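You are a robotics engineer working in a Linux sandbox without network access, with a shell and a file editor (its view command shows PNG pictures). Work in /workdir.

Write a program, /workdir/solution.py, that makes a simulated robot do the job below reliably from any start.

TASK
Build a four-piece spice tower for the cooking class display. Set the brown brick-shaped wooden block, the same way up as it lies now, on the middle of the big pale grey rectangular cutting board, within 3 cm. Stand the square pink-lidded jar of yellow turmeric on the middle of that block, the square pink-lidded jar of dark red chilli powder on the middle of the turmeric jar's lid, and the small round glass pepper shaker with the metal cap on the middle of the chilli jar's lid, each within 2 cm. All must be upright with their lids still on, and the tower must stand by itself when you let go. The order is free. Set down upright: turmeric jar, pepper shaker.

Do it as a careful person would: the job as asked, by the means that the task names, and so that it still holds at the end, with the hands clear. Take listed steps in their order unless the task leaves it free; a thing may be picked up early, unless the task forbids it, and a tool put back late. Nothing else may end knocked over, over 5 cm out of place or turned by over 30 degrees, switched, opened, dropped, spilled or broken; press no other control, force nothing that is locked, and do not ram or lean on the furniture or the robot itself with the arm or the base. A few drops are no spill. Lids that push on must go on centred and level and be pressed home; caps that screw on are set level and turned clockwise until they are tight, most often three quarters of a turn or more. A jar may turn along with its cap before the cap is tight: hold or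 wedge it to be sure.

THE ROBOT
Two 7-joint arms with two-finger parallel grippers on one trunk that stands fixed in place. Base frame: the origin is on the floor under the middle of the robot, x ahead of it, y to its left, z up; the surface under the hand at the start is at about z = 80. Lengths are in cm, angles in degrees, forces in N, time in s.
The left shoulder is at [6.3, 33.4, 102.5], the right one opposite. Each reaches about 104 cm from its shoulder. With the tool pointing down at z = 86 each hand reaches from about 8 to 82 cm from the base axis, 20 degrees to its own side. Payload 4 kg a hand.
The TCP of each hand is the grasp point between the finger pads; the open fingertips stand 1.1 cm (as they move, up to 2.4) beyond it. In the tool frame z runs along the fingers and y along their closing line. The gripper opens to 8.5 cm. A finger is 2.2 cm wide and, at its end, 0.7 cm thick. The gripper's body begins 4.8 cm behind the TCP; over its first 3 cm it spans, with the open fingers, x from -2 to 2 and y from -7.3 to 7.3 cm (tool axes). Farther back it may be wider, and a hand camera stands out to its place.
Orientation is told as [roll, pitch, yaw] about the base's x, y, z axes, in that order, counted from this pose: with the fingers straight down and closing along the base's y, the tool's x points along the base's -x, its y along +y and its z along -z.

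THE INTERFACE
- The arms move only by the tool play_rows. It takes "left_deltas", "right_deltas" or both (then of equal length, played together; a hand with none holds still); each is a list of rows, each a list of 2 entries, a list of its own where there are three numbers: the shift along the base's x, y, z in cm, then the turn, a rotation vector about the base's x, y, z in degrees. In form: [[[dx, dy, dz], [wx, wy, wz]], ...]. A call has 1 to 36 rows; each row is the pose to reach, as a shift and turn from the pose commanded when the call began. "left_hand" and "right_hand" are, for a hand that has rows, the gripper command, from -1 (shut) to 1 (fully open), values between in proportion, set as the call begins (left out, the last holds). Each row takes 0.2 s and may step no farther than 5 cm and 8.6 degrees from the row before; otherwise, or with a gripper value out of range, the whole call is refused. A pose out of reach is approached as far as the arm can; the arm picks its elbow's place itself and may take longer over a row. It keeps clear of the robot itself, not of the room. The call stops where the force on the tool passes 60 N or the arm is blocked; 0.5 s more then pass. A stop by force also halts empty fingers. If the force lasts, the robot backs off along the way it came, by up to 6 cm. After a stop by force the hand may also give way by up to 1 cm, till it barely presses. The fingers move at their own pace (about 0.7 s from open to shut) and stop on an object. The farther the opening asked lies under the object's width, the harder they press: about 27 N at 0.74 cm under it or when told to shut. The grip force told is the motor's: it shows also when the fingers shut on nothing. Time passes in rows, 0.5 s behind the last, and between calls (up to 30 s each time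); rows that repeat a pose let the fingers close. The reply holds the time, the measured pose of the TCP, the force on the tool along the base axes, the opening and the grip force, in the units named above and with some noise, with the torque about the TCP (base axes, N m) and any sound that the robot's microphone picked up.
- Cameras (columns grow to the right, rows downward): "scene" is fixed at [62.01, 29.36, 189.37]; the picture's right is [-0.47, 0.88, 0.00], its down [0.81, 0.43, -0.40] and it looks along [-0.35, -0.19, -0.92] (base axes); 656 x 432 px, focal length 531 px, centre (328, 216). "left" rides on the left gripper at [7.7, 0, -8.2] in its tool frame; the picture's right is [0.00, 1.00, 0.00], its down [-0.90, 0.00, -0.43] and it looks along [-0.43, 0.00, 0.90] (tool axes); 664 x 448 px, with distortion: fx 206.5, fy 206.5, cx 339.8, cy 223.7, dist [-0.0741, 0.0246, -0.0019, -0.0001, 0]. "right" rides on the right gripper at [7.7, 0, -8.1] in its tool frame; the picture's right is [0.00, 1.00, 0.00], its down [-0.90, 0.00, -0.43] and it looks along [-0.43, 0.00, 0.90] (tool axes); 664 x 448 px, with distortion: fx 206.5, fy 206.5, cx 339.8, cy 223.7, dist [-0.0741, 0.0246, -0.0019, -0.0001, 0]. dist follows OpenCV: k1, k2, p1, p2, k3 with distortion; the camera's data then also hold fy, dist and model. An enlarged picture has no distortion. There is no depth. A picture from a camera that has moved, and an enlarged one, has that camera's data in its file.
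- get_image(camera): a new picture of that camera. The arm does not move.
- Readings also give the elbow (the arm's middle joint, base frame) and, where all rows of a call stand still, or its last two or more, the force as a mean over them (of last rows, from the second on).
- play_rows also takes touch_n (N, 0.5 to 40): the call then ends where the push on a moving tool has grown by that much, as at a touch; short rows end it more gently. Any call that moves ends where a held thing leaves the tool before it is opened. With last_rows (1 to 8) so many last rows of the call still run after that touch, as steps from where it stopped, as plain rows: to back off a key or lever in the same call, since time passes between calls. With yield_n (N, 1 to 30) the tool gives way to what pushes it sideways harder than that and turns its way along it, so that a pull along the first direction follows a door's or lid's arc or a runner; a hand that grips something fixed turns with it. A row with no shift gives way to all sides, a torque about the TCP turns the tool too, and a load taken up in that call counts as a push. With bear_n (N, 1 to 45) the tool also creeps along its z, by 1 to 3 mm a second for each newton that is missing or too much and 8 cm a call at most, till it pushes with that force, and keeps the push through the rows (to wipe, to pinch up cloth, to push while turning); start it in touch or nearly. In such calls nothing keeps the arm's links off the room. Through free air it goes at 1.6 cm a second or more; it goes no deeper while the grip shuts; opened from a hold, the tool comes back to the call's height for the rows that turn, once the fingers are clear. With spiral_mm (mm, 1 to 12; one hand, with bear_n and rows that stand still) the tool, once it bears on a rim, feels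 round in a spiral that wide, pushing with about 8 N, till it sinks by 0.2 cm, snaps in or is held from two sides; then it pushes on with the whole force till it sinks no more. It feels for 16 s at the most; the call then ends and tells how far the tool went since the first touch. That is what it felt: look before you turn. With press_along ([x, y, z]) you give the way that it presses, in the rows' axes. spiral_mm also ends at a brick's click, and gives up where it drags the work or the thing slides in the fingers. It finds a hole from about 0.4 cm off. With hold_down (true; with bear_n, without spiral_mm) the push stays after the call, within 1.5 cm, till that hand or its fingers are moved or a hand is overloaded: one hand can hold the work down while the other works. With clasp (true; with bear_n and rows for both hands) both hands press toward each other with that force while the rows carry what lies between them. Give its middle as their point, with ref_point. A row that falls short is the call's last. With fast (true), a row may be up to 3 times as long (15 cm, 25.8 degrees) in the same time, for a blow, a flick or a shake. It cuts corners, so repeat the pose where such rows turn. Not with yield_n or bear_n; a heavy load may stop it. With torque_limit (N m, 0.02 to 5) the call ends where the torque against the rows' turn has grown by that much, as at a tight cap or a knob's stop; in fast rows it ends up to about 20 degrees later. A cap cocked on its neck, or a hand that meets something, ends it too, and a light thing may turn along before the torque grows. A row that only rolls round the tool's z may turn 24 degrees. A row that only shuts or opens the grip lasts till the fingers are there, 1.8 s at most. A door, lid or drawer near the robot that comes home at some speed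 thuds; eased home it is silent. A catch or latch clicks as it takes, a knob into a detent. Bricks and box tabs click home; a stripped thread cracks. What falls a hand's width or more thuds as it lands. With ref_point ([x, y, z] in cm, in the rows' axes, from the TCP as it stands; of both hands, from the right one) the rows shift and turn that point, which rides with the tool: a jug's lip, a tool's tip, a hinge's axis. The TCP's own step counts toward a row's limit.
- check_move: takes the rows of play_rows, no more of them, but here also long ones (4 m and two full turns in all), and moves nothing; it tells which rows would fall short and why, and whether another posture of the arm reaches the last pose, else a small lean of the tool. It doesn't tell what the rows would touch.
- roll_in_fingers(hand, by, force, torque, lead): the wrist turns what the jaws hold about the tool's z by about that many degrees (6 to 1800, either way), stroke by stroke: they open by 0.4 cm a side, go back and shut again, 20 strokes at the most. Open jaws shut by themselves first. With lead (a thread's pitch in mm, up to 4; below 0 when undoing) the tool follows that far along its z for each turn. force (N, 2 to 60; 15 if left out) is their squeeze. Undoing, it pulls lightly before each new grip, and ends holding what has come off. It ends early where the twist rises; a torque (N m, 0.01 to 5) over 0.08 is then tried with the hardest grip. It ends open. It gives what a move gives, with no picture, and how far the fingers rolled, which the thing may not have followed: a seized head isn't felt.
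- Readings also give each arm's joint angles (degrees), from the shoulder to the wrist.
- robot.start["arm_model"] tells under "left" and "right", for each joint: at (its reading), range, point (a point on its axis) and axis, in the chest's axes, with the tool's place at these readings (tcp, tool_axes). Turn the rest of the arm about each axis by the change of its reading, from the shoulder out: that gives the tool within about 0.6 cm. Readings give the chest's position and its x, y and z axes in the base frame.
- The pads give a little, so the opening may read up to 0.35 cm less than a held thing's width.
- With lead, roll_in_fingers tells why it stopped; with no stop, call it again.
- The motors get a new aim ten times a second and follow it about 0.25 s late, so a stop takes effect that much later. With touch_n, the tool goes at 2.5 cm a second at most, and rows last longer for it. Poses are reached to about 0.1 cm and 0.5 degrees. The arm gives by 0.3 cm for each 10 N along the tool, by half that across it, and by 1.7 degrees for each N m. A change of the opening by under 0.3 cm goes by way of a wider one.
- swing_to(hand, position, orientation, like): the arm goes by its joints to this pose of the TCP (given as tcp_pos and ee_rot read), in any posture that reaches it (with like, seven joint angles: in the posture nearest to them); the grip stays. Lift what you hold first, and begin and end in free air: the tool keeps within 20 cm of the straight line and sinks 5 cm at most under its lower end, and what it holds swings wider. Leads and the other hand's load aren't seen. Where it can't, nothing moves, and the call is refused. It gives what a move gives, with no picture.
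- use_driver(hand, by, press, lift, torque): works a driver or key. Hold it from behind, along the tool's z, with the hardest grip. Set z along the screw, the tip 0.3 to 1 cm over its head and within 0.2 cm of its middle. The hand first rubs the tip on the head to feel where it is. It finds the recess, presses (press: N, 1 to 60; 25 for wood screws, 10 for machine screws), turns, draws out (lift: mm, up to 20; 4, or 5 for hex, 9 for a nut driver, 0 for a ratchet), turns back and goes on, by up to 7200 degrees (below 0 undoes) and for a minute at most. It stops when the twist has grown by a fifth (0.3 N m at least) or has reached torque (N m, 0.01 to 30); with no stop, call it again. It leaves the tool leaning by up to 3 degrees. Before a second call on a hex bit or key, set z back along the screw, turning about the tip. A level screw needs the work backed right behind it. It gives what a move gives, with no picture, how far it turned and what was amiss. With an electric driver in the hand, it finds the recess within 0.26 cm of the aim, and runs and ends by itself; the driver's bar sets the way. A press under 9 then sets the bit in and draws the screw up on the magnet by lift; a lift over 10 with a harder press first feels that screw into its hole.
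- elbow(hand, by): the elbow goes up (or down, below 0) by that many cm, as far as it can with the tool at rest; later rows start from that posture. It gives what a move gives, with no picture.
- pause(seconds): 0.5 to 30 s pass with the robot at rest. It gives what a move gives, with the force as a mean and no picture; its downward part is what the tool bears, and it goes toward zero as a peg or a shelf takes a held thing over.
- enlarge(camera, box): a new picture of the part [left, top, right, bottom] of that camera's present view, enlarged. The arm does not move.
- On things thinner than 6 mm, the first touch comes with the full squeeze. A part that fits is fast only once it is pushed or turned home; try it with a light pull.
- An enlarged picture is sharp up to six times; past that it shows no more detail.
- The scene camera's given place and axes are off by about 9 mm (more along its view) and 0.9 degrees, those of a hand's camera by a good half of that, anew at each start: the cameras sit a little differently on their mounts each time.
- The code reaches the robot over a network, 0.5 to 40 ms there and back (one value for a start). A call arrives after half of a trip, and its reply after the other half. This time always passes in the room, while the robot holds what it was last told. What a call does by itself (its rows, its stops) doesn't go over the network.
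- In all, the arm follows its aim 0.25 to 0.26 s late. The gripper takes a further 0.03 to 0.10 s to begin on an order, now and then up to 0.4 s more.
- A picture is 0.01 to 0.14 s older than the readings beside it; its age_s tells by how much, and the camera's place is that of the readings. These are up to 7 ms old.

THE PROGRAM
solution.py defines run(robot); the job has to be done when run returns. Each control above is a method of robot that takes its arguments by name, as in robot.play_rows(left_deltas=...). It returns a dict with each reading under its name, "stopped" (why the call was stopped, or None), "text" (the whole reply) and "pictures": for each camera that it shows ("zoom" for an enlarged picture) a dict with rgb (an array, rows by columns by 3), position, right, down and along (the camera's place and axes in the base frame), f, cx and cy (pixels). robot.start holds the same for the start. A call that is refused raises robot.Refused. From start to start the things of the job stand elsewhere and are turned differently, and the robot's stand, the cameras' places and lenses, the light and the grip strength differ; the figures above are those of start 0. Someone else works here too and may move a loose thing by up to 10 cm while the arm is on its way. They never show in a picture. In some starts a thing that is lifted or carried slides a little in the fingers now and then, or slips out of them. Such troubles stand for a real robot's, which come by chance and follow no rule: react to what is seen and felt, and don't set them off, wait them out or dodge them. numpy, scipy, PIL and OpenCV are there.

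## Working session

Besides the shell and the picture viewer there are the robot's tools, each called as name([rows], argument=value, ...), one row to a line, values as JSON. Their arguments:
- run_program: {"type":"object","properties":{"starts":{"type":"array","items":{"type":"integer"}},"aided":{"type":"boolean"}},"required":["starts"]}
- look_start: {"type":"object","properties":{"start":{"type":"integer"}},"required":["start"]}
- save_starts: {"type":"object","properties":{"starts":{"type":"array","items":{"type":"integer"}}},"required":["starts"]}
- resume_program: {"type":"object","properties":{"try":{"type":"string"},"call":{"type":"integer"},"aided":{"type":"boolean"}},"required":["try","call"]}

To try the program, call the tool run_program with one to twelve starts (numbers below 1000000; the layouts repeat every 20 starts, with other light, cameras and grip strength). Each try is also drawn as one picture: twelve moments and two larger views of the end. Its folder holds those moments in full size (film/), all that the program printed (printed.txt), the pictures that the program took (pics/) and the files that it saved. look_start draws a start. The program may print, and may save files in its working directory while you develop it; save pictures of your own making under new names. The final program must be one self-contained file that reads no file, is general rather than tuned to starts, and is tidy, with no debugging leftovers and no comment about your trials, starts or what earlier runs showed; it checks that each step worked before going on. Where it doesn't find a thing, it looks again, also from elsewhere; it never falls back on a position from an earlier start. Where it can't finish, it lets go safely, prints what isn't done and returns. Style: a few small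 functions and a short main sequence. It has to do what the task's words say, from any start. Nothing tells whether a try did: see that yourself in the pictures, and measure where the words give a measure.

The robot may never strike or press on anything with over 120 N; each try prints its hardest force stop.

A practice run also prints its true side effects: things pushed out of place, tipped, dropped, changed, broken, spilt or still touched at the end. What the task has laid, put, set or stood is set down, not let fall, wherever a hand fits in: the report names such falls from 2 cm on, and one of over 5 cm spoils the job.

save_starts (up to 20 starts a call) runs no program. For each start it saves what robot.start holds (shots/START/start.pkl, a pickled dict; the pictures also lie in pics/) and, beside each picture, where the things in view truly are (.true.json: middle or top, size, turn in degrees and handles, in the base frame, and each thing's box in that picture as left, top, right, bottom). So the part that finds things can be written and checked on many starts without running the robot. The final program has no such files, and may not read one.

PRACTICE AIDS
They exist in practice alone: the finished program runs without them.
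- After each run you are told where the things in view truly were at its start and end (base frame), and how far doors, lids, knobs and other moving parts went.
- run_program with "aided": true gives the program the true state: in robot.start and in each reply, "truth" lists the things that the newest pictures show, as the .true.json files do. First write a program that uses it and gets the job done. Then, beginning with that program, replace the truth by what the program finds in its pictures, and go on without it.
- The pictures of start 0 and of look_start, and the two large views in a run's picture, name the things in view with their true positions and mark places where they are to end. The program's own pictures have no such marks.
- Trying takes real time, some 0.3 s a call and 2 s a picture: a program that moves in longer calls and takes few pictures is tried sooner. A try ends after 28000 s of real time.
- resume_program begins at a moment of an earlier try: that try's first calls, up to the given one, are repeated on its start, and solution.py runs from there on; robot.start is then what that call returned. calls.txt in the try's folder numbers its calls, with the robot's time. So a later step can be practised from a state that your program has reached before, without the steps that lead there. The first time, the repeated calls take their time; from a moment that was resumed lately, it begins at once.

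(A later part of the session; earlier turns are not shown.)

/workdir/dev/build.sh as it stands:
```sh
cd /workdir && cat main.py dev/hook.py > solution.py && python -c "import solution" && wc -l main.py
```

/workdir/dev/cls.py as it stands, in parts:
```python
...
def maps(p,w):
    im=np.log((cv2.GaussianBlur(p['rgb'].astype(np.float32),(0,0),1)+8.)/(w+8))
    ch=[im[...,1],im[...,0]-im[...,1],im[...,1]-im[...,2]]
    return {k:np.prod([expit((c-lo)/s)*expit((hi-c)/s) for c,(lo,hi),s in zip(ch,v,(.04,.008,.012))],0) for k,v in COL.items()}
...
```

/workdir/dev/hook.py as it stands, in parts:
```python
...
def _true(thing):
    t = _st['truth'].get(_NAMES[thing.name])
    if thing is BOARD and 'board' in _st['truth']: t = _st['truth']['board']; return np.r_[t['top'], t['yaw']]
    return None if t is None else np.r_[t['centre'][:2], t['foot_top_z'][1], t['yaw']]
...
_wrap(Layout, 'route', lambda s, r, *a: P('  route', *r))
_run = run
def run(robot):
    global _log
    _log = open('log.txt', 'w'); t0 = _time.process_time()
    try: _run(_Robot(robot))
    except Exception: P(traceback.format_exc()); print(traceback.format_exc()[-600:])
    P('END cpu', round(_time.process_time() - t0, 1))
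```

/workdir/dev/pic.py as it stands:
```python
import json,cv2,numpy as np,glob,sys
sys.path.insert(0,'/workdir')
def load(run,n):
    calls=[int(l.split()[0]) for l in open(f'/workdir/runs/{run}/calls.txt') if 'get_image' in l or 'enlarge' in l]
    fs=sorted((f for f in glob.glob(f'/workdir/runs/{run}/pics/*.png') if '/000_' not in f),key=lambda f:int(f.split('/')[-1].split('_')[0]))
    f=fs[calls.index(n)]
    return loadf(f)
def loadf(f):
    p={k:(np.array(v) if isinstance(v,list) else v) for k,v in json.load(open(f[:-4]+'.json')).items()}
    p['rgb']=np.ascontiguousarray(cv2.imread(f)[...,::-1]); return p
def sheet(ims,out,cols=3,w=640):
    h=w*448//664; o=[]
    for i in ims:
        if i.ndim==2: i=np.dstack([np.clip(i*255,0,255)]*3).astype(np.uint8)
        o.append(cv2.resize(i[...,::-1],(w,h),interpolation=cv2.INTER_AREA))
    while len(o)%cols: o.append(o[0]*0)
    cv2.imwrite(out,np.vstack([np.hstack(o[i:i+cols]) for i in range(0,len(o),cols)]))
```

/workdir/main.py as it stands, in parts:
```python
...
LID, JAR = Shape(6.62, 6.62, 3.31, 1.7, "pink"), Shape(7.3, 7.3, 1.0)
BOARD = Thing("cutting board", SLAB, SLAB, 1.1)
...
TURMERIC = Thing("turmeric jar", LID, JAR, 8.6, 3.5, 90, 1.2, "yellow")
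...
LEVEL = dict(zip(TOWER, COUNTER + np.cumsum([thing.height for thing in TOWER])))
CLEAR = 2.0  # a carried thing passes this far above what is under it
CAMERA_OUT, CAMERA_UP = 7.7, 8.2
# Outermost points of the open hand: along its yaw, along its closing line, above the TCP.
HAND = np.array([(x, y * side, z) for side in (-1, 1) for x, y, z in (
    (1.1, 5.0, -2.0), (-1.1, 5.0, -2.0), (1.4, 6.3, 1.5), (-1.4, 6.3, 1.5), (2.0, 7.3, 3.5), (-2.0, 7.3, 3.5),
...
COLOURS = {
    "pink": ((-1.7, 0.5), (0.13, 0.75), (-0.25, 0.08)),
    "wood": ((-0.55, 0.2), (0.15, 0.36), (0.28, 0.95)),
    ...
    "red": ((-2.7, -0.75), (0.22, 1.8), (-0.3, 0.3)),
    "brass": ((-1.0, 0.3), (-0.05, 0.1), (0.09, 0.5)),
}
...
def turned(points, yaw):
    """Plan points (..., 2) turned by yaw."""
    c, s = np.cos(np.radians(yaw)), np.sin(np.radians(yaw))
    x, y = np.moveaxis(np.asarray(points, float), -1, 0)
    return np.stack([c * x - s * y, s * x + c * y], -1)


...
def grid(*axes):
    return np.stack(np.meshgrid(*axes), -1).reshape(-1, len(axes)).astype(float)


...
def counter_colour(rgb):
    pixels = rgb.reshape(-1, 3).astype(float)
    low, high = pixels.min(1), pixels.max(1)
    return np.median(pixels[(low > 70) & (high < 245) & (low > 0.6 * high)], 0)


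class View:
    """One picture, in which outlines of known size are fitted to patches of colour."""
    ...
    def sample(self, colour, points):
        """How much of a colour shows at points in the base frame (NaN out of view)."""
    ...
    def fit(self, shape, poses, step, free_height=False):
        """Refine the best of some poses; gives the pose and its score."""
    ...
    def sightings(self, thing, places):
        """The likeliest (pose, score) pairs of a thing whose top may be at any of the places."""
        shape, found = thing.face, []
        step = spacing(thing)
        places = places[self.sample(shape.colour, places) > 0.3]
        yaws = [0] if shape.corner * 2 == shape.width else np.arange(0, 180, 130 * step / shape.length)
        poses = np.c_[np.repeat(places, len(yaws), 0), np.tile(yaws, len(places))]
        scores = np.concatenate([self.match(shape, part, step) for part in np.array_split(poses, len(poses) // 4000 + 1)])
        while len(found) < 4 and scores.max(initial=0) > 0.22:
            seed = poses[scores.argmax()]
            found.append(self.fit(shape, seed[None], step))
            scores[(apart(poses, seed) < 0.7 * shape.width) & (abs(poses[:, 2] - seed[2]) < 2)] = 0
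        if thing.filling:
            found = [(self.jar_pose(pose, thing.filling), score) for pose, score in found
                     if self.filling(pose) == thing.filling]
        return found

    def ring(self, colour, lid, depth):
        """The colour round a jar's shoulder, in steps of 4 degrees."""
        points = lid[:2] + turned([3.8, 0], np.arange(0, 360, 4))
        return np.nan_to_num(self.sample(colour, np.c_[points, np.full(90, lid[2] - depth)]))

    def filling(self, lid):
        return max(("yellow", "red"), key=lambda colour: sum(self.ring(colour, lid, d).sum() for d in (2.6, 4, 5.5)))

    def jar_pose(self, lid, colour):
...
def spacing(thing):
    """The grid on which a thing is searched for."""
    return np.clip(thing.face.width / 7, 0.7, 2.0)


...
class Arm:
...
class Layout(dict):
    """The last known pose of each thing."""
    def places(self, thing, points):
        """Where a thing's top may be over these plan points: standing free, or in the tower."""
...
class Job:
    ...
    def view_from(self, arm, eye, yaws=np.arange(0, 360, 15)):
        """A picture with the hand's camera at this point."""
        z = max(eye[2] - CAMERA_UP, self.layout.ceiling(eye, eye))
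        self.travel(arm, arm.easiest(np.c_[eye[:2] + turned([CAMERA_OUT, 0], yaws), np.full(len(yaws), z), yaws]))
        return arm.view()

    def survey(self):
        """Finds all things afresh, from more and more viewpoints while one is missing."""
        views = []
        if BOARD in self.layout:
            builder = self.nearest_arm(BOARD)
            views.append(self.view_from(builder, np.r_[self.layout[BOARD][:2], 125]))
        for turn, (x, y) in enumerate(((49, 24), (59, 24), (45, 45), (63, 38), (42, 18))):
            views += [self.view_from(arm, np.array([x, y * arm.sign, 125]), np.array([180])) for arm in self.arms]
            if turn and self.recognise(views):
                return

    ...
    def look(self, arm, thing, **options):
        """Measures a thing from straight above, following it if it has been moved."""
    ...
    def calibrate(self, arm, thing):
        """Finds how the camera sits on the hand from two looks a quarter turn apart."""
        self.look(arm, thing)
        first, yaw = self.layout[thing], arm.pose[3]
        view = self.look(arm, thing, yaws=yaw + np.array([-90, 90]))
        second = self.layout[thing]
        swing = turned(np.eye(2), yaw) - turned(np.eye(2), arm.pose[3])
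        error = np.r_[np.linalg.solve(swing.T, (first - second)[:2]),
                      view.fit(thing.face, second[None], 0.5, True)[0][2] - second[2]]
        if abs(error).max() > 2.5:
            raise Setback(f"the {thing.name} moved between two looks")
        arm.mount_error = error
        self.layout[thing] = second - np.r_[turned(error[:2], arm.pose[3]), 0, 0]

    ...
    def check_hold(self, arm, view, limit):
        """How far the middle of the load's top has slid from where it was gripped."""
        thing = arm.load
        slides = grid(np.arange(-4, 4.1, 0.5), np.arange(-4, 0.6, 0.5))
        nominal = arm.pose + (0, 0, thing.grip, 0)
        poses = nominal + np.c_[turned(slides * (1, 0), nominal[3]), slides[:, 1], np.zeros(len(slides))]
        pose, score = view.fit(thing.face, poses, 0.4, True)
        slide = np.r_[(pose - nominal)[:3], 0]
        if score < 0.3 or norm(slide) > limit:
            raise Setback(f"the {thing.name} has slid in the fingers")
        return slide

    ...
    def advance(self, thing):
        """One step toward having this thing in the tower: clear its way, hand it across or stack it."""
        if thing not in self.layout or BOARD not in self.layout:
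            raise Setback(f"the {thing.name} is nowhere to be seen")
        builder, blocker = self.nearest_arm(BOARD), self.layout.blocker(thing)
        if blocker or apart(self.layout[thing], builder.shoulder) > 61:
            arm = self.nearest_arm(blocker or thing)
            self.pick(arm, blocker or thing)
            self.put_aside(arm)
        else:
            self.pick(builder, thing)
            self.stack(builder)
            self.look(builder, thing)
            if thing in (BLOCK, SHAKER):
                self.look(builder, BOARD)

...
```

View /workdir/dev/a.png

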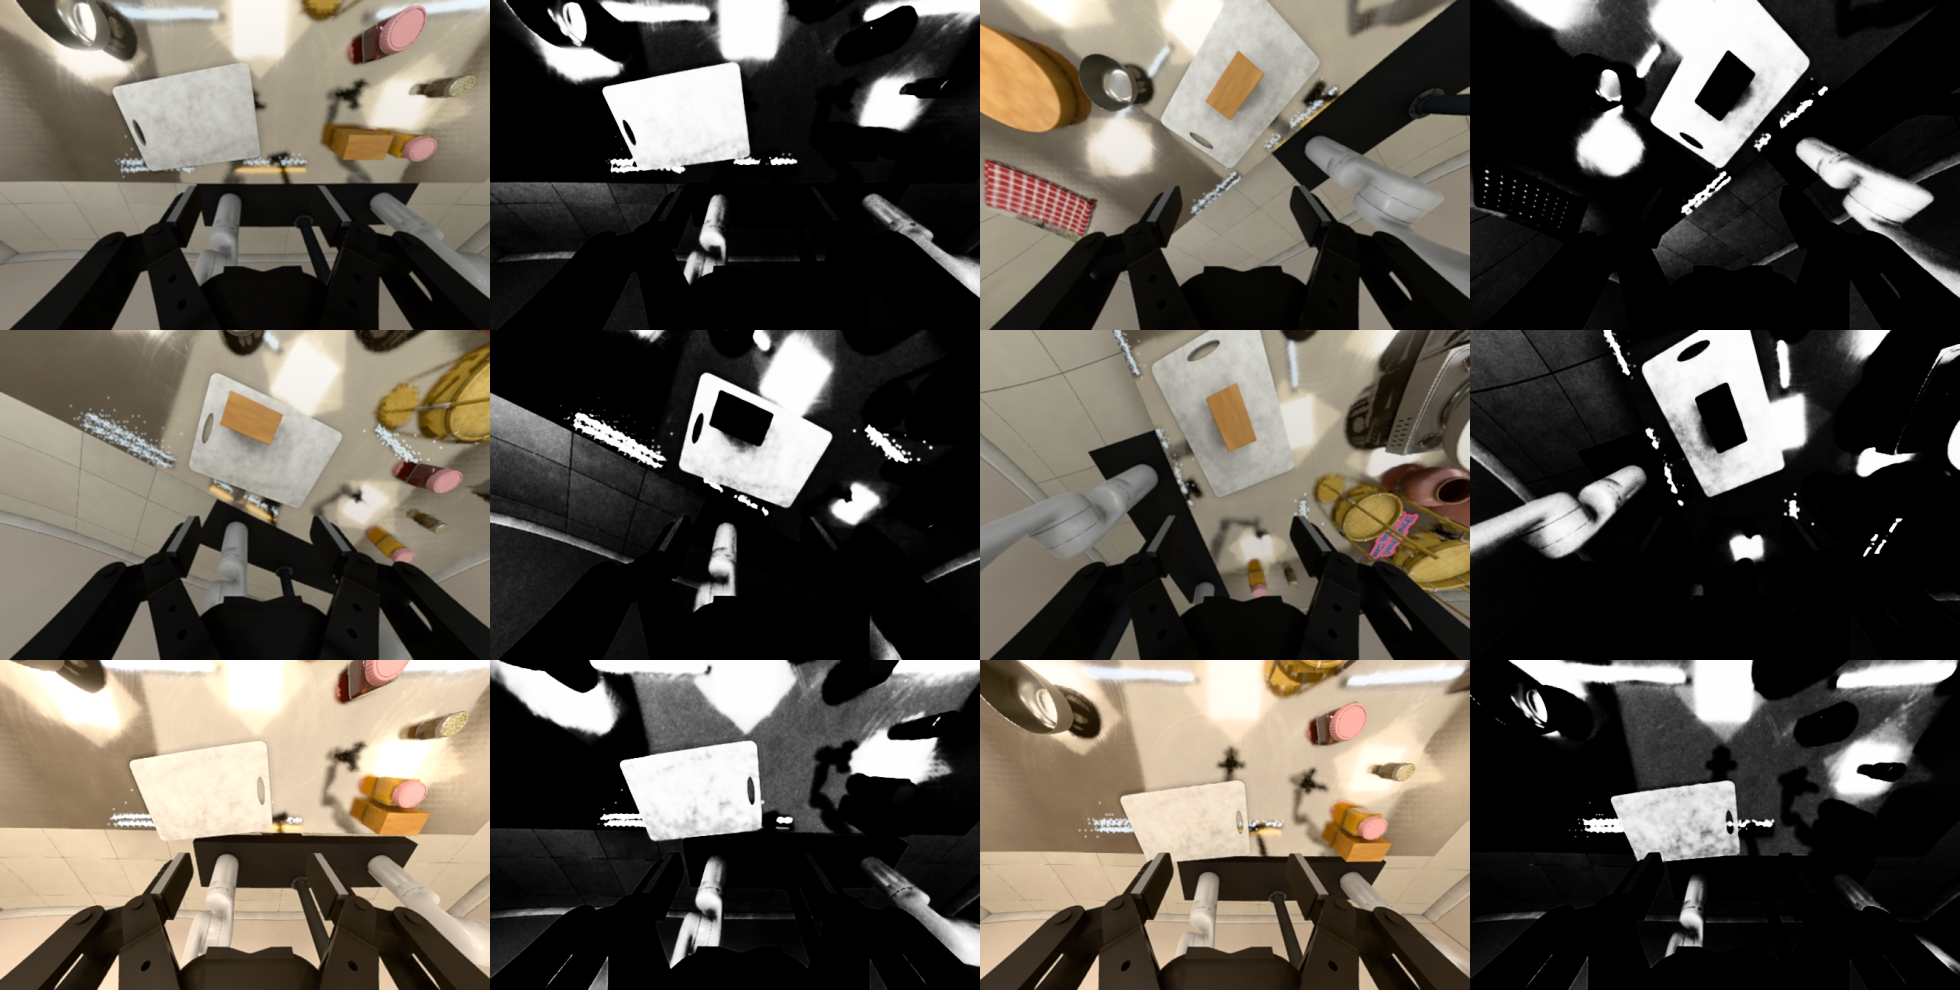

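```bash
cd /workdir && grep -B6 -E "SETBACK (check_hold|find the tur)" runs/007_start200/log.txt | cut -c1-180; grep -B1 " hold " runs/007_start200/log.txt | grep pic
```

```text
 451.4     283 l [41.44 40.49 94.17] [   0.1   -0.4 -172.1] F [-0.1 -0.6 -3. ] w 7.4 q [ -6  15   8 110  -2  55   7] {'touch_n': 3} stopped in row 9 (left hand): the force on the t
 452.6     284 l [41.43 40.48 94.17] [  -0.1    0.1 -172.1] F [0.9 0.1 0.1] w 8.5 q [ -6  14   8 111  -2  55   7] {'left_hand': 1}  
 454.4     285 l [ 41.56  40.59 102.59] [  -0.1    0.1 -172.1] F [ 0.8 -0.2  0.5] w 8.5 q [ -5   9   8 101  -1  70   6] {}  
 454.4 LOOK left turmeric jar
 455.5     286 l [ 33.96  38.53 110.67] [  -0.1    0.4 -165.2] F [-0.2  0.4 -0.5] w 8.5 q [ -4  -4   7 100   1  84  -4] {}  
 455.5    pic 287 {'camera': 'left'}
 455.5 SETBACK find the turmeric jar is not where it was
--
 591.5 STACK left
 591.5   route [ 44.91  -0.25  86.   150.  ] [ 44.28  13.42  86.   168.94] [ 43.66  27.08  86.   187.89]
 593.5     364 l [44.81 -0.26 85.92] [  0.4   0.1 149.9] F [ 0.6 -0.4 -2.1] w 4.74 q [ 30  39 -16  88  12  54 -20] {'touch_n': 4}  
 599.5     365 l [44.37 13.37 85.97] [  0.5   0.1 168.7] F [ 0.1 -0.5 -1.5] w 4.74 q [ 18  30 -12 105   8  45 -22] {'touch_n': 4}  
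 605.5     366 l [43.5  26.98 86.01] [   0.6    0.  -172.6] F [-0.1 -0.2 -0.7] w 4.74 q [  4  25  -6 115   3  41 -19] {'touch_n': 4}  
 605.5    pic 367 {'camera': 'left'}
 605.5 SETBACK check_hold the pepper shaker has slid in the fingers
 445.3    pic 279 {'camera': 'left'}
 446.8    pic 281 {'camera': 'left'}
 531.9    pic 330 {'camera': 'left'}
 533.7    pic 332 {'camera': 'left'}
 670.3    pic 401 {'camera': 'left'}
 672.5    pic 403 {'camera': 'left'}
```

```bash
cd /workdir && python - <<'E'
import sys; sys.path.insert(0,'dev')
from pic import *; from main import *
ims=[]
run='007_start200'
w=counter_colour(load(run,6)['rgb'])
for n,cs in ((287,('yellow','red')),(279,('pink','red')),(332,('pink','red')),(367,('brass','pink')),(403,('brass','pink'))):
    p=load(run,n); V=View(p,w,0); ims+=[p['rgb']]+[V.maps[c] for c in cs]; print(n,counter_colour(p['rgb']))
sheet(ims,'dev/a.png',3,560)
E
```

```text
287 [141. 134. 119.]
279 [168. 158. 138.]
332 [166. 154. 137.]
367 [173. 165. 146.]
403 [158. 149. 132.]
```

View /workdir/dev/a.png

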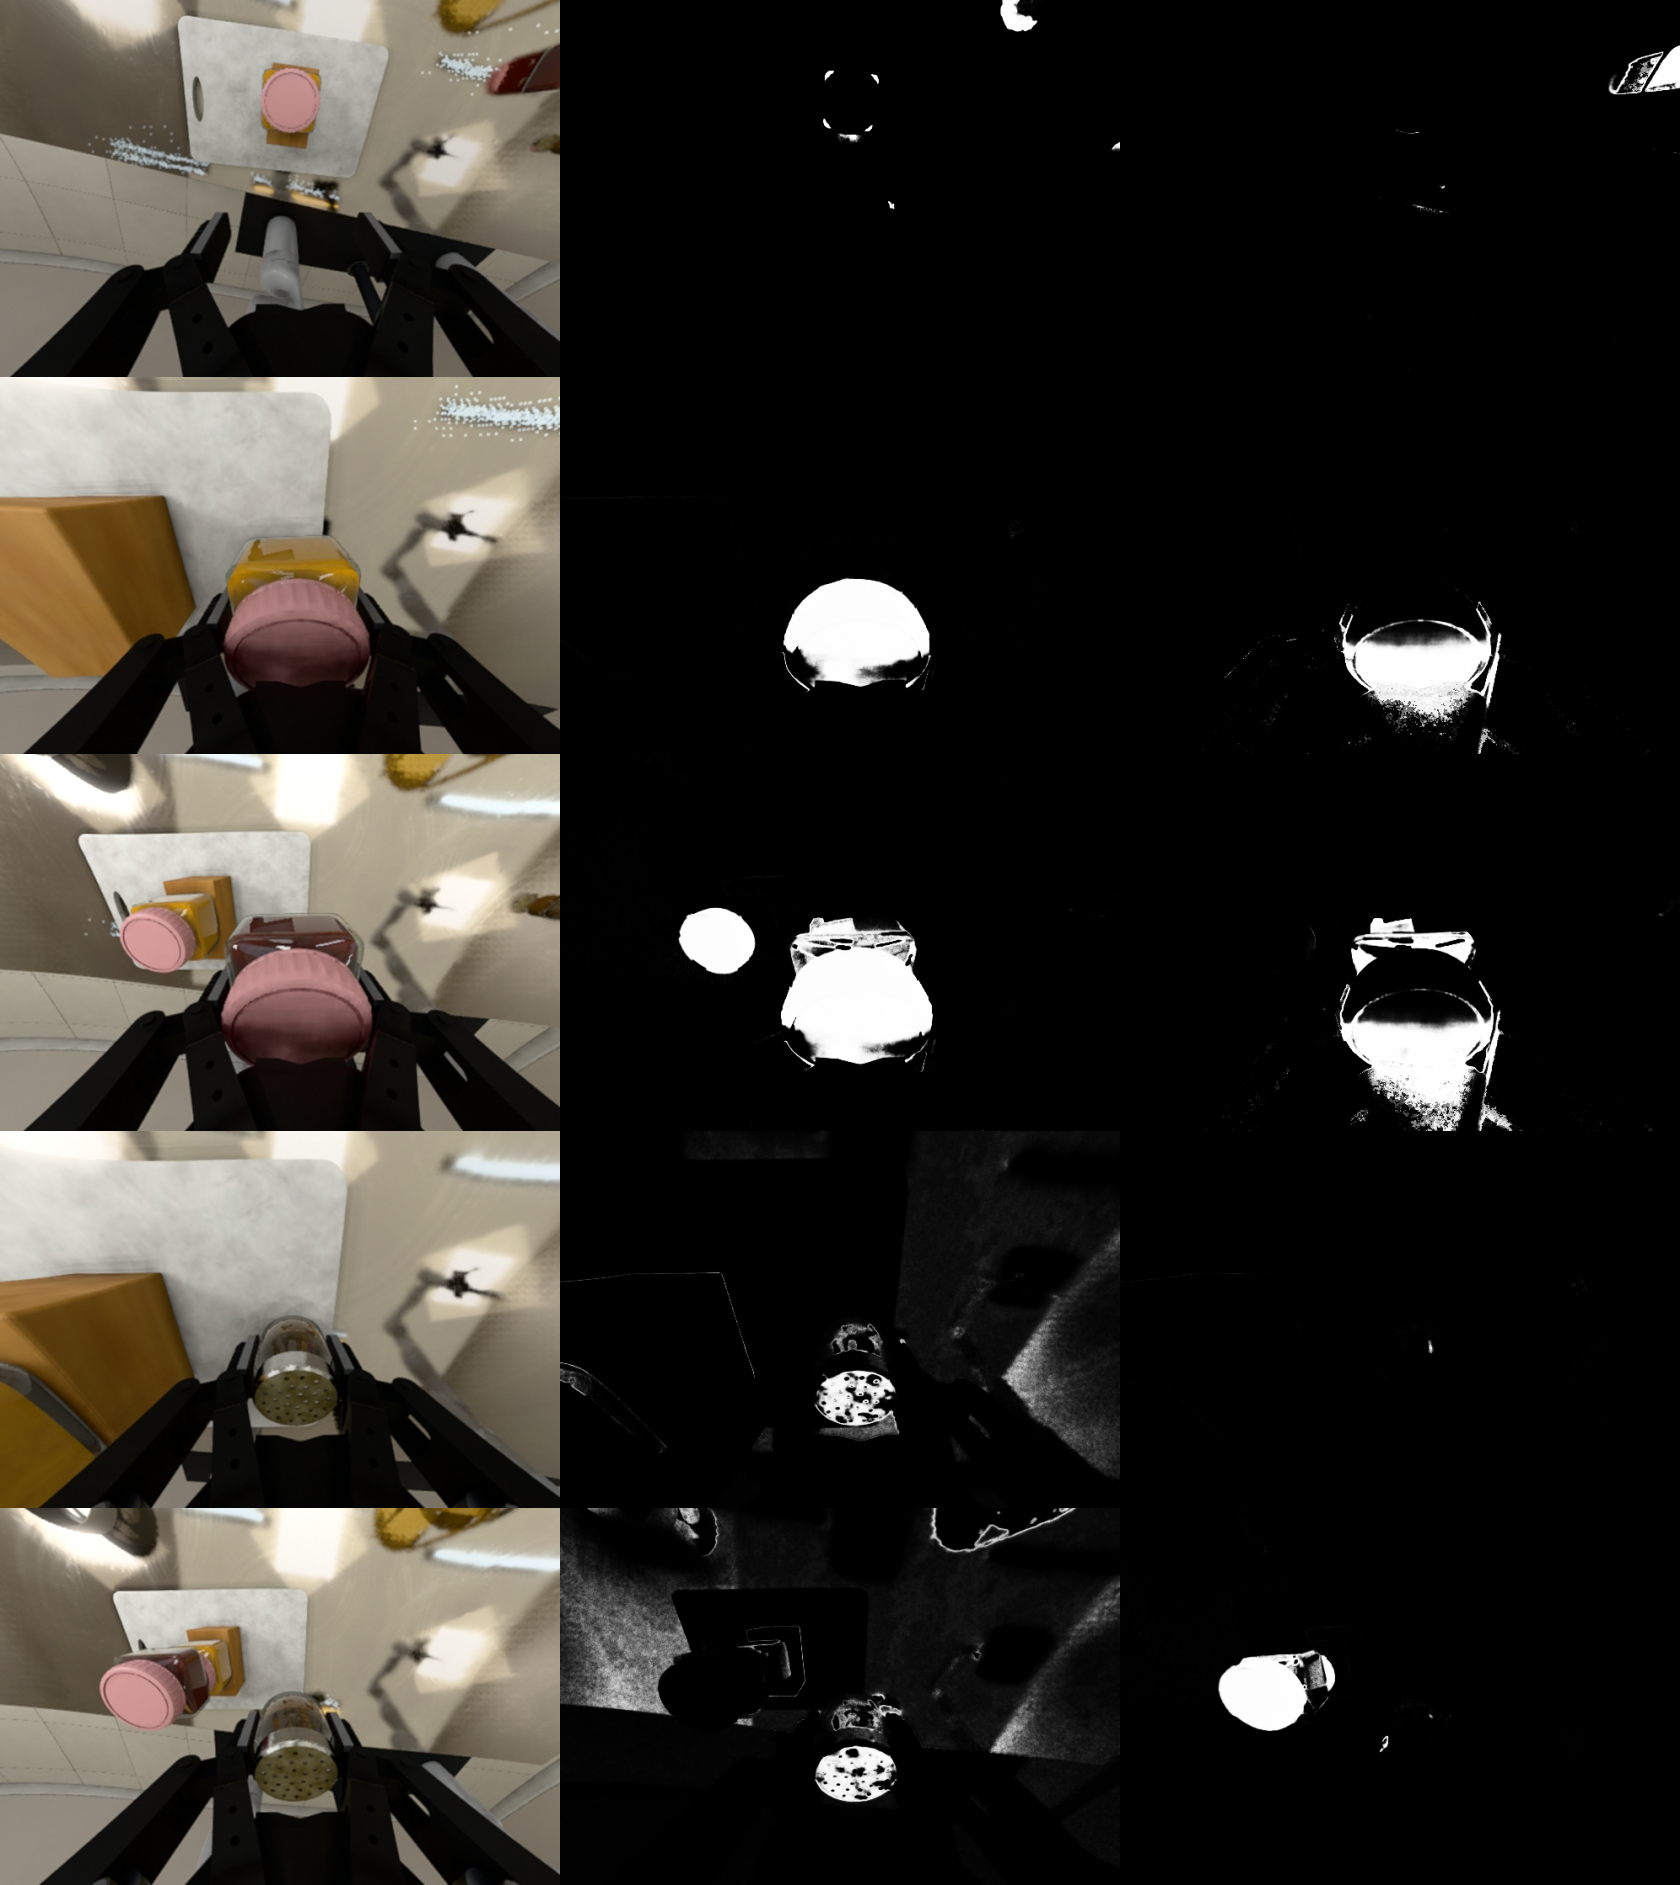

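```bash
cd /workdir && grep -B22 -E "SETBACK (find the tur)" runs/007_start200/log.txt | cut -c1-150; grep -A14 -E "SETBACK (find the tur)" runs/007_start200/log.txt | cut -c1-150; python - <<'E'
import sys; sys.path.insert(0,'dev')
from pic import *; from main import *
run='007_start200'
w=counter_colour(load(run,6)['rgb'])
V=View(load(run,287),w,0)
L=Layout(); L[BOARD]=np.array([40.5,40,81.1,8])
st=np.arange(-12,12.1,spacing(TURMERIC))
print(V.sightings(TURMERIC,L.places(TURMERIC,np.array([41.4,40.5])+grid(st,st))))
print(V.sightings(TURMERIC._replace(filling=None),L.places(TURMERIC,np.array([41.4,40.5])+grid(st,st))))
print(V.fit(LID,np.array([[41.4,40.5,97.7,0]]),1),LEVEL)
E
```

```text
 429.6     273 l [44.84 -0.16 85.03] [  0.1  -0.2 177.5] F [ 0.7 -0.4  0. ] w 8.52 q [ 39  39  -2  89   2  52 -39] {'touch_n': 5}  
 431.2     274 l [44.85 -0.15 85.05] [  0.1  -0.1 177.5] F [-0.7 -0.3  0.3] w 7.4 q [ 39  39  -2  89   2  52 -39] {'left_hand': -1}  
 432.4     275 l [44.75 -0.16 87.15] [  0.1  -0.1 177.5] F [-0.1 -0.1 -3.7] w 7.4 q [ 39  37  -2  88   2  55 -39] {}  
 432.4 STACK left
 432.4   route [ 44.74  -0.04  88.2  177.62] [ 43.65  13.08  88.2  182.73] [ 42.56  26.2   88.2  187.84]
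 433.6     276 l [44.73 -0.17 88.23] [  0.1  -0.1 177.4] F [ 0.5 -1.  -3.2] w 7.4 q [ 39  36  -3  87   2  57 -39] {'touch_n': 4}  
 439.5     277 l [43.78 12.87 88.11] [  -0.1   -0.4 -177.5] F [-0.6  0.1 -3. ] w 7.4 q [ 27  28  -1 104   1  49 -31] {'touch_n': 4}  
 445.3     278 l [42.3  26.02 88.16] [   0.1   -0.4 -172.1] F [-0.2 -0.8 -3.7] w 7.4 q [ 12  21   2 115  -1  44 -18] {'touch_n': 4}  
 445.3    pic 279 {'camera': 'left'}
 445.3   hold turmeric jar [-0.45 -0.24  0.    0.  ] 0.42 ERR [ 0.02 -0.04 -0.   -2.16] tilt 0
 446.8     280 l [42.26 26.09 96.39] [   0.1   -0.4 -172.1] F [ 0.  -0.4 -2.7] w 7.4 q [ 12  14   2 107  -1  60 -18] {}  
 446.8    pic 281 {'camera': 'left'}
 446.8   hold turmeric jar [-0.87 -0.61 -0.55  0.  ] 0.73 ERR [-0.4  -0.41 -0.75 -2.16] tilt 0
 446.8   find wooden block [40.56 40.35 89.1   8.14] 0.97 ERR [-0.04  0.35  0.    0.14] tilt 0
 449.0     282 l [41.49 40.67 96.68] [   0.2   -0.4 -172. ] F [-0.6 -0.6 -3.1] w 7.4 q [ -6  13   8 108  -2  60   7] {}  
 449.0 SET_DOWN left 89.1
 451.4     283 l [41.44 40.49 94.17] [   0.1   -0.4 -172.1] F [-0.1 -0.6 -3. ] w 7.4 q [ -6  15   8 110  -2  55   7] {'touch_n': 3} stopped in row 9 (
 452.6     284 l [41.43 40.48 94.17] [  -0.1    0.1 -172.1] F [0.9 0.1 0.1] w 8.5 q [ -6  14   8 111  -2  55   7] {'left_hand': 1}  
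 454.4     285 l [ 41.56  40.59 102.59] [  -0.1    0.1 -172.1] F [ 0.8 -0.2  0.5] w 8.5 q [ -5   9   8 101  -1  70   6] {}  
 454.4 LOOK left turmeric jar
 455.5     286 l [ 33.96  38.53 110.67] [  -0.1    0.4 -165.2] F [-0.2  0.4 -0.5] w 8.5 q [ -4  -4   7 100   1  84  -4] {}  
 455.5    pic 287 {'camera': 'left'}
 455.5 SETBACK find the turmeric jar is not where it was
 455.5 SETBACK find the turmeric jar is not where it was
 455.5 LET_GO left
 456.5     288 l [ 34.02  38.49 110.6 ] [  -0.2    0.  -165.3] F [ 0.2 -0.8  0.1] w 8.5 q [-3 -4  7 99  1 85 -4] {}  
 457.2     289 l [ 34.02  38.49 110.6 ] [  -0.2    0.  -165.3] F [-0.1  0.3  0.6] w 8.5 q [-3 -4  7 99  1 85 -4] {'left_hand': 1}  
 457.2 LET_GO right
 458.0     290 r [ 41.98 -47.8  122.2 ] [  -0.4   -0.1 -179.6] F [ 0.7  0.1 -0.2] w 8.52 q [-15  12  12  60  -3 108  26] {}  
 458.7     291 r [ 41.98 -47.8  122.2 ] [  -0.4   -0.1 -179.6] F [0.7 0.9 0.4] w 8.52 q [-15  12  12  60  -3 108  26] {'right_hand': 1}  
 458.7 SURVEY
 459.6     292 l [ 32.81  39.78 116.83] [  -0.2    0.1 -165.2] F [-0.5  0.8  0.4] w 8.5 q [-4 -5  9 89  1 96 -2] {}  
 459.6    pic 293 {'camera': 'left'}
 462.1     294 l [ 41.22  24.05 116.84] [  -0.1    0.1 -179.8] F [-0.3  0.  -0.2] w 8.5 q [ 10   7  -5  76   1  96 -15] {}  
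 462.1    pic 295 {'camera': 'left'}
 464.2     296 r [ 41.22 -23.71 117.02] [  -0.2   -0.1 -179.6] F [ 0.3 -0.7 -0.2] w 8.52 q [ 11   7  -4  76   0  97 -15] {}  
 464.2    pic 297 {'camera': 'right'}
 466.3     298 l [ 51.34  23.93 116.98] [  -0.1    0.3 -179.9] F [-0.1  0.1  0.3] w 8.5 q [  9  21  -4  57   2 101 -12] {}  
[(array([ 41.96026786,  40.32142857,  97.7       , -81.67027283]), np.float32(0.9951493))]
[(array([41.96026786, 40.32142857, 97.7       ,  0.        ]), np.float32(0.9951493)), (array([42.07848214, 39.02107143, 89.7       ,  0.        ]), np.float32(0.3398068)), (array([40.92589286, 40.05544643, 89.7       ,  0.        ]), np.float32(0.36516562))]
(array([41.9625, 40.3125, 97.7   ,  0.    ]), np.float32(0.9951439)) {Thing(name='cutting board', face=Shape(length=38.0, width=26.0, corner=2.0, depth=0.0, colour='grey'), body=Shape(length=38.0, width=26.0, corner=2.0, depth=0.0, colour='grey'), height=1.1, grip=None, symmetry=None, slack=None, filling=None): np.float64(81.1), Thing(name='wooden block', face=Shape(length=12.0, width=7.0, corner=0.2, depth=0.0, colour='wood'), body=Shape(length=12.0, width=7.0, corner=0.2, depth=0.0, colour='wood'), height=8.0, grip=2.7, symmetry=180, slack=1.8, filling=None): np.float64(89.1), Thing(name='turmeric jar', face=Shape(length=6.62, width=6.62, corner=3.31, depth=1.7, colour='pink'), body=Shape(length=7.3, width=7.3, corner=1.0, depth=0.0, colour=None), height=8.6, grip=3.5, symmetry=90, slack=1.2, filling='yellow'): np.float64(97.7), Thing(name='chilli jar', face=Shape(length=6.62, width=6.62, corner=3.31, depth=1.7, colour='pink'), body=Shape(length=7.3, width=7.3, corner=1.0, depth=0.0, colour=None), height=7.4, grip=3.5, symmetry=90, slack=1.2, filling='red'): np.float64(105.1), Thing(name='pepper shaker',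 face=Shape(length=4.1, width=4.1, corner=2.05, depth=0.0, colour='brass'), body=Shape(length=4.8, width=4.8, corner=2.4, depth=0.0, colour=None), height=5.5, grip=2.6, symmetry=15, slack=1.2, filling=None): np.float64(110.6)}
```

```bash
cd /workdir && python - <<'E'
import sys; sys.path.insert(0,'dev')
from pic import *; from main import *
np.set_printoptions(suppress=True,precision=2)
run='007_start200'
w=counter_colour(load(run,6)['rgb'])
e=np.array([-0.53,0.38,-0.69])
V=View(load(run,287),w,-np.r_[turned(e[:2],195),e[2]])
L=Layout(); L[BOARD]=np.array([40.5,40,81.1,8])
st=np.arange(-12,12.1,spacing(TURMERIC))
for c in ([41.4,40.5],[41.44,40.49],[41.43,40.48]):
  P=L.places(TURMERIC,np.array(c)+grid(st,st))
  print(V.sightings(TURMERIC,P))
  print(V.sightings(TURMERIC._replace(filling=None),P))
E
grep -n "cutting board" runs/007_start200/log.txt | awk '$2<460' | tail -4 | cut -c1-150; grep -A40 -E "SETBACK (find the tur)" runs/007_start200/log.txt | grep seen
```

```text
[]
[(array([41.37, 40.53, 97.7 ,  0.  ]), np.float32(0.99497074)), (array([42.85, 41.06, 89.7 ,  0.  ]), np.float32(0.32769033)), (array([40.22, 40.26, 89.7 ,  0.  ]), np.float32(0.3520441))]
[]
[(array([41.38, 40.55, 97.7 ,  0.  ]), np.float32(0.99510425)), (array([42.83, 41.08, 89.7 ,  0.  ]), np.float32(0.31965667)), (array([40.23, 40.25, 89.7 ,  0.  ]), np.float32(0.34894547))]
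[]
[(array([41.37, 40.54, 97.7 ,  0.  ]), np.float32(0.9950209)), (array([42.82, 41.1 , 89.7 ,  0.  ]), np.float32(0.3145909)), (array([40.22, 40.27, 89.7 ,  0.  ]), np.float32(0.35227665))]
409: 371.0 LOOK left cutting board
412: 372.9   find cutting board [33.84 42.47 81.1  89.33] 0.31 ERR [-6.06  0.57  0.   -8.67] tilt 0
415: 376.2   find cutting board [40.06 41.84 81.1  97.62] 0.53 ERR [ 0.16 -0.06  0.   -0.38] tilt 0
418: 378.6   find cutting board [40.28 41.72 81.1  97.71] 0.68 ERR [ 0.38 -0.18  0.   -0.29] tilt 0
 467.7   seen cutting board [40.28 41.72 81.1  97.71] ERR [ 0.38 -0.18  0.   -0.29] tilt 0
 467.7   seen turmeric jar [ 41.44  40.49  97.7  187.9 ] ERR [ 0.14 -0.01 -0.   -2.1 ] tilt 0
 467.7   seen chilli jar [60.72 -5.95 87.4  -0.17] ERR [  0.72   0.55   0.   -20.17] tilt 0
 467.7   seen pepper shaker [ 50.44 -26.07  85.5    0.  ] ERR [ 0.44 -0.07  0.    0.  ] tilt 0
 467.7   seen wooden block [40.65 40.07 89.1   7.84] ERR [ 0.05  0.07  0.   -0.16] tilt 0
```

```bash
cd /workdir && cat > dev/ev5.py <<'E'
import sys,pickle,glob; sys.path.insert(0,'dev'); sys.path.insert(0,'.')
from main import *
np.set_printoptions(suppress=True,precision=2,linewidth=200)
ang=np.arange(0,360,4.)
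def ring(V,c,lid,r,d): return np.nan_to_num(V.sample(c,np.c_[lid[:2]+turned([r,0],ang),np.full(90,lid[2]-d)]))
R={}
for f in sorted(glob.glob('runs/006_*/data.pkl')):
    D=pickle.load(open(f,'rb')); T={}
    for _,_,t in D: T.update({x['name']:x for x in t})
    w=counter_colour(D[1][1]['rgb'])
    for k,n,c,o in ((7,'chilli powder jar lid','red','yellow'),(9,'turmeric jar lid','yellow','red'),(11,'turmeric jar lid','yellow','red'),(1,'chilli powder jar lid','red','yellow'),(3,'chilli powder jar lid','red','yellow'),(1,'turmeric jar lid','yellow','red'),(3,'turmeric jar lid','yellow','red')):
        V=View(D[k][1],w,0); t=np.r_[T[n]['centre'][:2],T[n]['foot_top_z'][1],T[n]['yaw']]
        lid,_=V.fit(LID,t[None],.6,k>4)
        for r in (3.8,4.0,4.2,4.4):
            a=ring(V,c,lid,r,2.6); y=-np.degrees(np.angle(np.fft.fft(a)[4]))/4-45
            R.setdefault((c,k>4,r),[]).append((abs((y-t[3]+45)%90-45),np.mean([ring(V,c,lid,r,d).mean() for d in (2.6,4,5.5)]),np.mean([ring(V,o,lid,r,d).mean() for d in (2.6,4,5.5)])))
for k,v in sorted(R.items()):
    v=np.array(v); print(k,'yaw err',np.percentile(v[:,0],[50,100]),'own',np.percentile(v[:,1],[0,50]),'other',v[:,2].max().round(3))
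E
python dev/ev5.py
```

```text
('red', False, 3.8) yaw err [1.96 8.85] own [0.01 0.08] other 0.0
('red', False, 4.0) yaw err [2.06 7.16] own [0.02 0.04] other 0.0
('red', False, 4.2) yaw err [ 2.86 22.03] own [0.   0.02] other 0.0
('red', False, 4.4) yaw err [ 3.87 22.52] own [0.   0.01] other 0.012
('red', True, 3.8) yaw err [2.1 5.8] own [0.06 0.09] other 0.0
('red', True, 4.0) yaw err [0.47 5.58] own [0.09 0.11] other 0.0
('red', True, 4.2) yaw err [ 1.85 18.89] own [0.07 0.1 ] other 0.0
('red', True, 4.4) yaw err [36.87 41.28] own [0.04 0.06] other 0.0
('yellow', False, 3.8) yaw err [ 3.67 21.78] own [0.07 0.13] other 0.001
('yellow', False, 4.0) yaw err [ 1.58 13.08] own [0.07 0.12] other 0.001
('yellow', False, 4.2) yaw err [ 1.15 12.54] own [0.03 0.08] other 0.004
('yellow', False, 4.4) yaw err [ 2.12 11.44] own [0.01 0.03] other 0.007
('yellow', True, 3.8) yaw err [1.28 2.88] own [0.   0.02] other 0.042
('yellow', True, 4.0) yaw err [0.2  0.59] own [0.06 0.09] other 0.042
('yellow', True, 4.2) yaw err [0.38 0.9 ] own [0.09 0.13] other 0.032
('yellow', True, 4.4) yaw err [ 0.29 25.05] own [0.08 0.1 ] other 0.021
```

```bash
cd /workdir && python - <<'E'
s=open('main.py').read()
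s=s.replace("""        places = places[self.sample(shape.colour, places) > 0.3]
""","""        inside = places[:, None] + 0.35 * shape.width * np.array([(1, 0, 0), (-1, 0, 0), (0, 1, 0), (0, -1, 0)])
        places = places[np.nan_to_num(self.sample(shape.colour, inside)).mean(1) > 0.3]
""")
s=s.replace("turned([3.8, 0], np.arange(0, 360, 4))","turned([4.0, 0], np.arange(0, 360, 4))")
s=s.replace("""        return max(("yellow", "red"), key=lambda colour: sum(self.ring(colour, lid, d).sum() for d in (2.6, 4, 5.5)))
""","""        yellow, red = (np.mean([self.ring(colour, lid, depth) for depth in (2.6, 4, 5.5)]) for colour in ("yellow", "red"))
        return "yellow" if yellow > 0.5 * red else "red"
""")
s=s.replace("""            views.append(self.view_from(builder, np.r_[self.layout[BOARD][:2], 125]))
""","""            views.append(self.view_from(builder, np.r_[self.layout[BOARD][:2], 125], self.layout[BOARD][3] + ACROSS))
""")
s=s.replace("""                self.look(builder, BOARD)""","""                self.look(builder, BOARD, yaws=self.layout[BOARD][3] + ACROSS)""")
s=s.replace("yaws=yaw + np.array([-90, 90]))","yaws=yaw + ACROSS)")
s=s.replace("CAMERA_OUT, CAMERA_UP = 7.7, 8.2\n","CAMERA_OUT, CAMERA_UP = 7.7, 8.2\nACROSS = np.array([-90, 90])\n")
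s=s.replace("""        slide = np.r_[(pose - nominal)[:3], 0]
""","""        along = turned([1, 0], nominal[3])
        slide = np.r_[along * (along @ (pose - nominal)[:2]), pose[2] - nominal[2], 0]
""")
s=s.replace('"pink": ((-1.7, 0.5), (0.13, 0.75), (-0.25, 0.08))','"pink": ((-1.7, 0.5), (0.13, 0.75), (-0.25, 0.08))')
s=s.replace('"brass": ((-1.0, 0.3), (-0.05, 0.1), (0.09, 0.5))','"brass": ((-1.5, 0.3), (-0.05, 0.1), (0.09, 0.7))')
open('main.py','w').write(s)
s=open('dev/hook.py').read()
s=s.replace("_run = run\n","""_rec = []
def _note(kind):
    def after(self, r, *a):
        view = [x for x in a if isinstance(x, View)][0]
        arm = [x for x in self.arms if x.side == view.side][0]
        thing = arm.load if kind == 'hold' else a[1]
        _rec.append(dict(kind=kind, n=view.n, name=thing.name, true=_true(thing), pose=arm.pose.copy(), white=arm.white, shift=view.eye - view.picture['position'], truth=_st['truth'], got=r, width=arm.width, load=arm.load and arm.load.name))
    return after
def _record(name, kind):
    f = getattr(Job, name)
    def g(self, *a, **k):
        r = None
        try: r = f(self, *a, **k); return r
        finally: _note(kind)(self, r, *a)
    setattr(Job, name, g)
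_record('find', 'find'); _record('check_hold', 'hold')
_view = Arm.view
def _v(self):
    v = _view(self); v.n = self.robot.n; v.side = self.side; return v
Arm.view = _v
_run = run
""")
s=s.replace("    P('END cpu'","    import pickle; pickle.dump(_rec, open('rec.pkl', 'wb'))\n    P('END cpu'")
open('dev/hook.py','w').write(s)
E
sh dev/build.sh
```

```text
567 main.py
```

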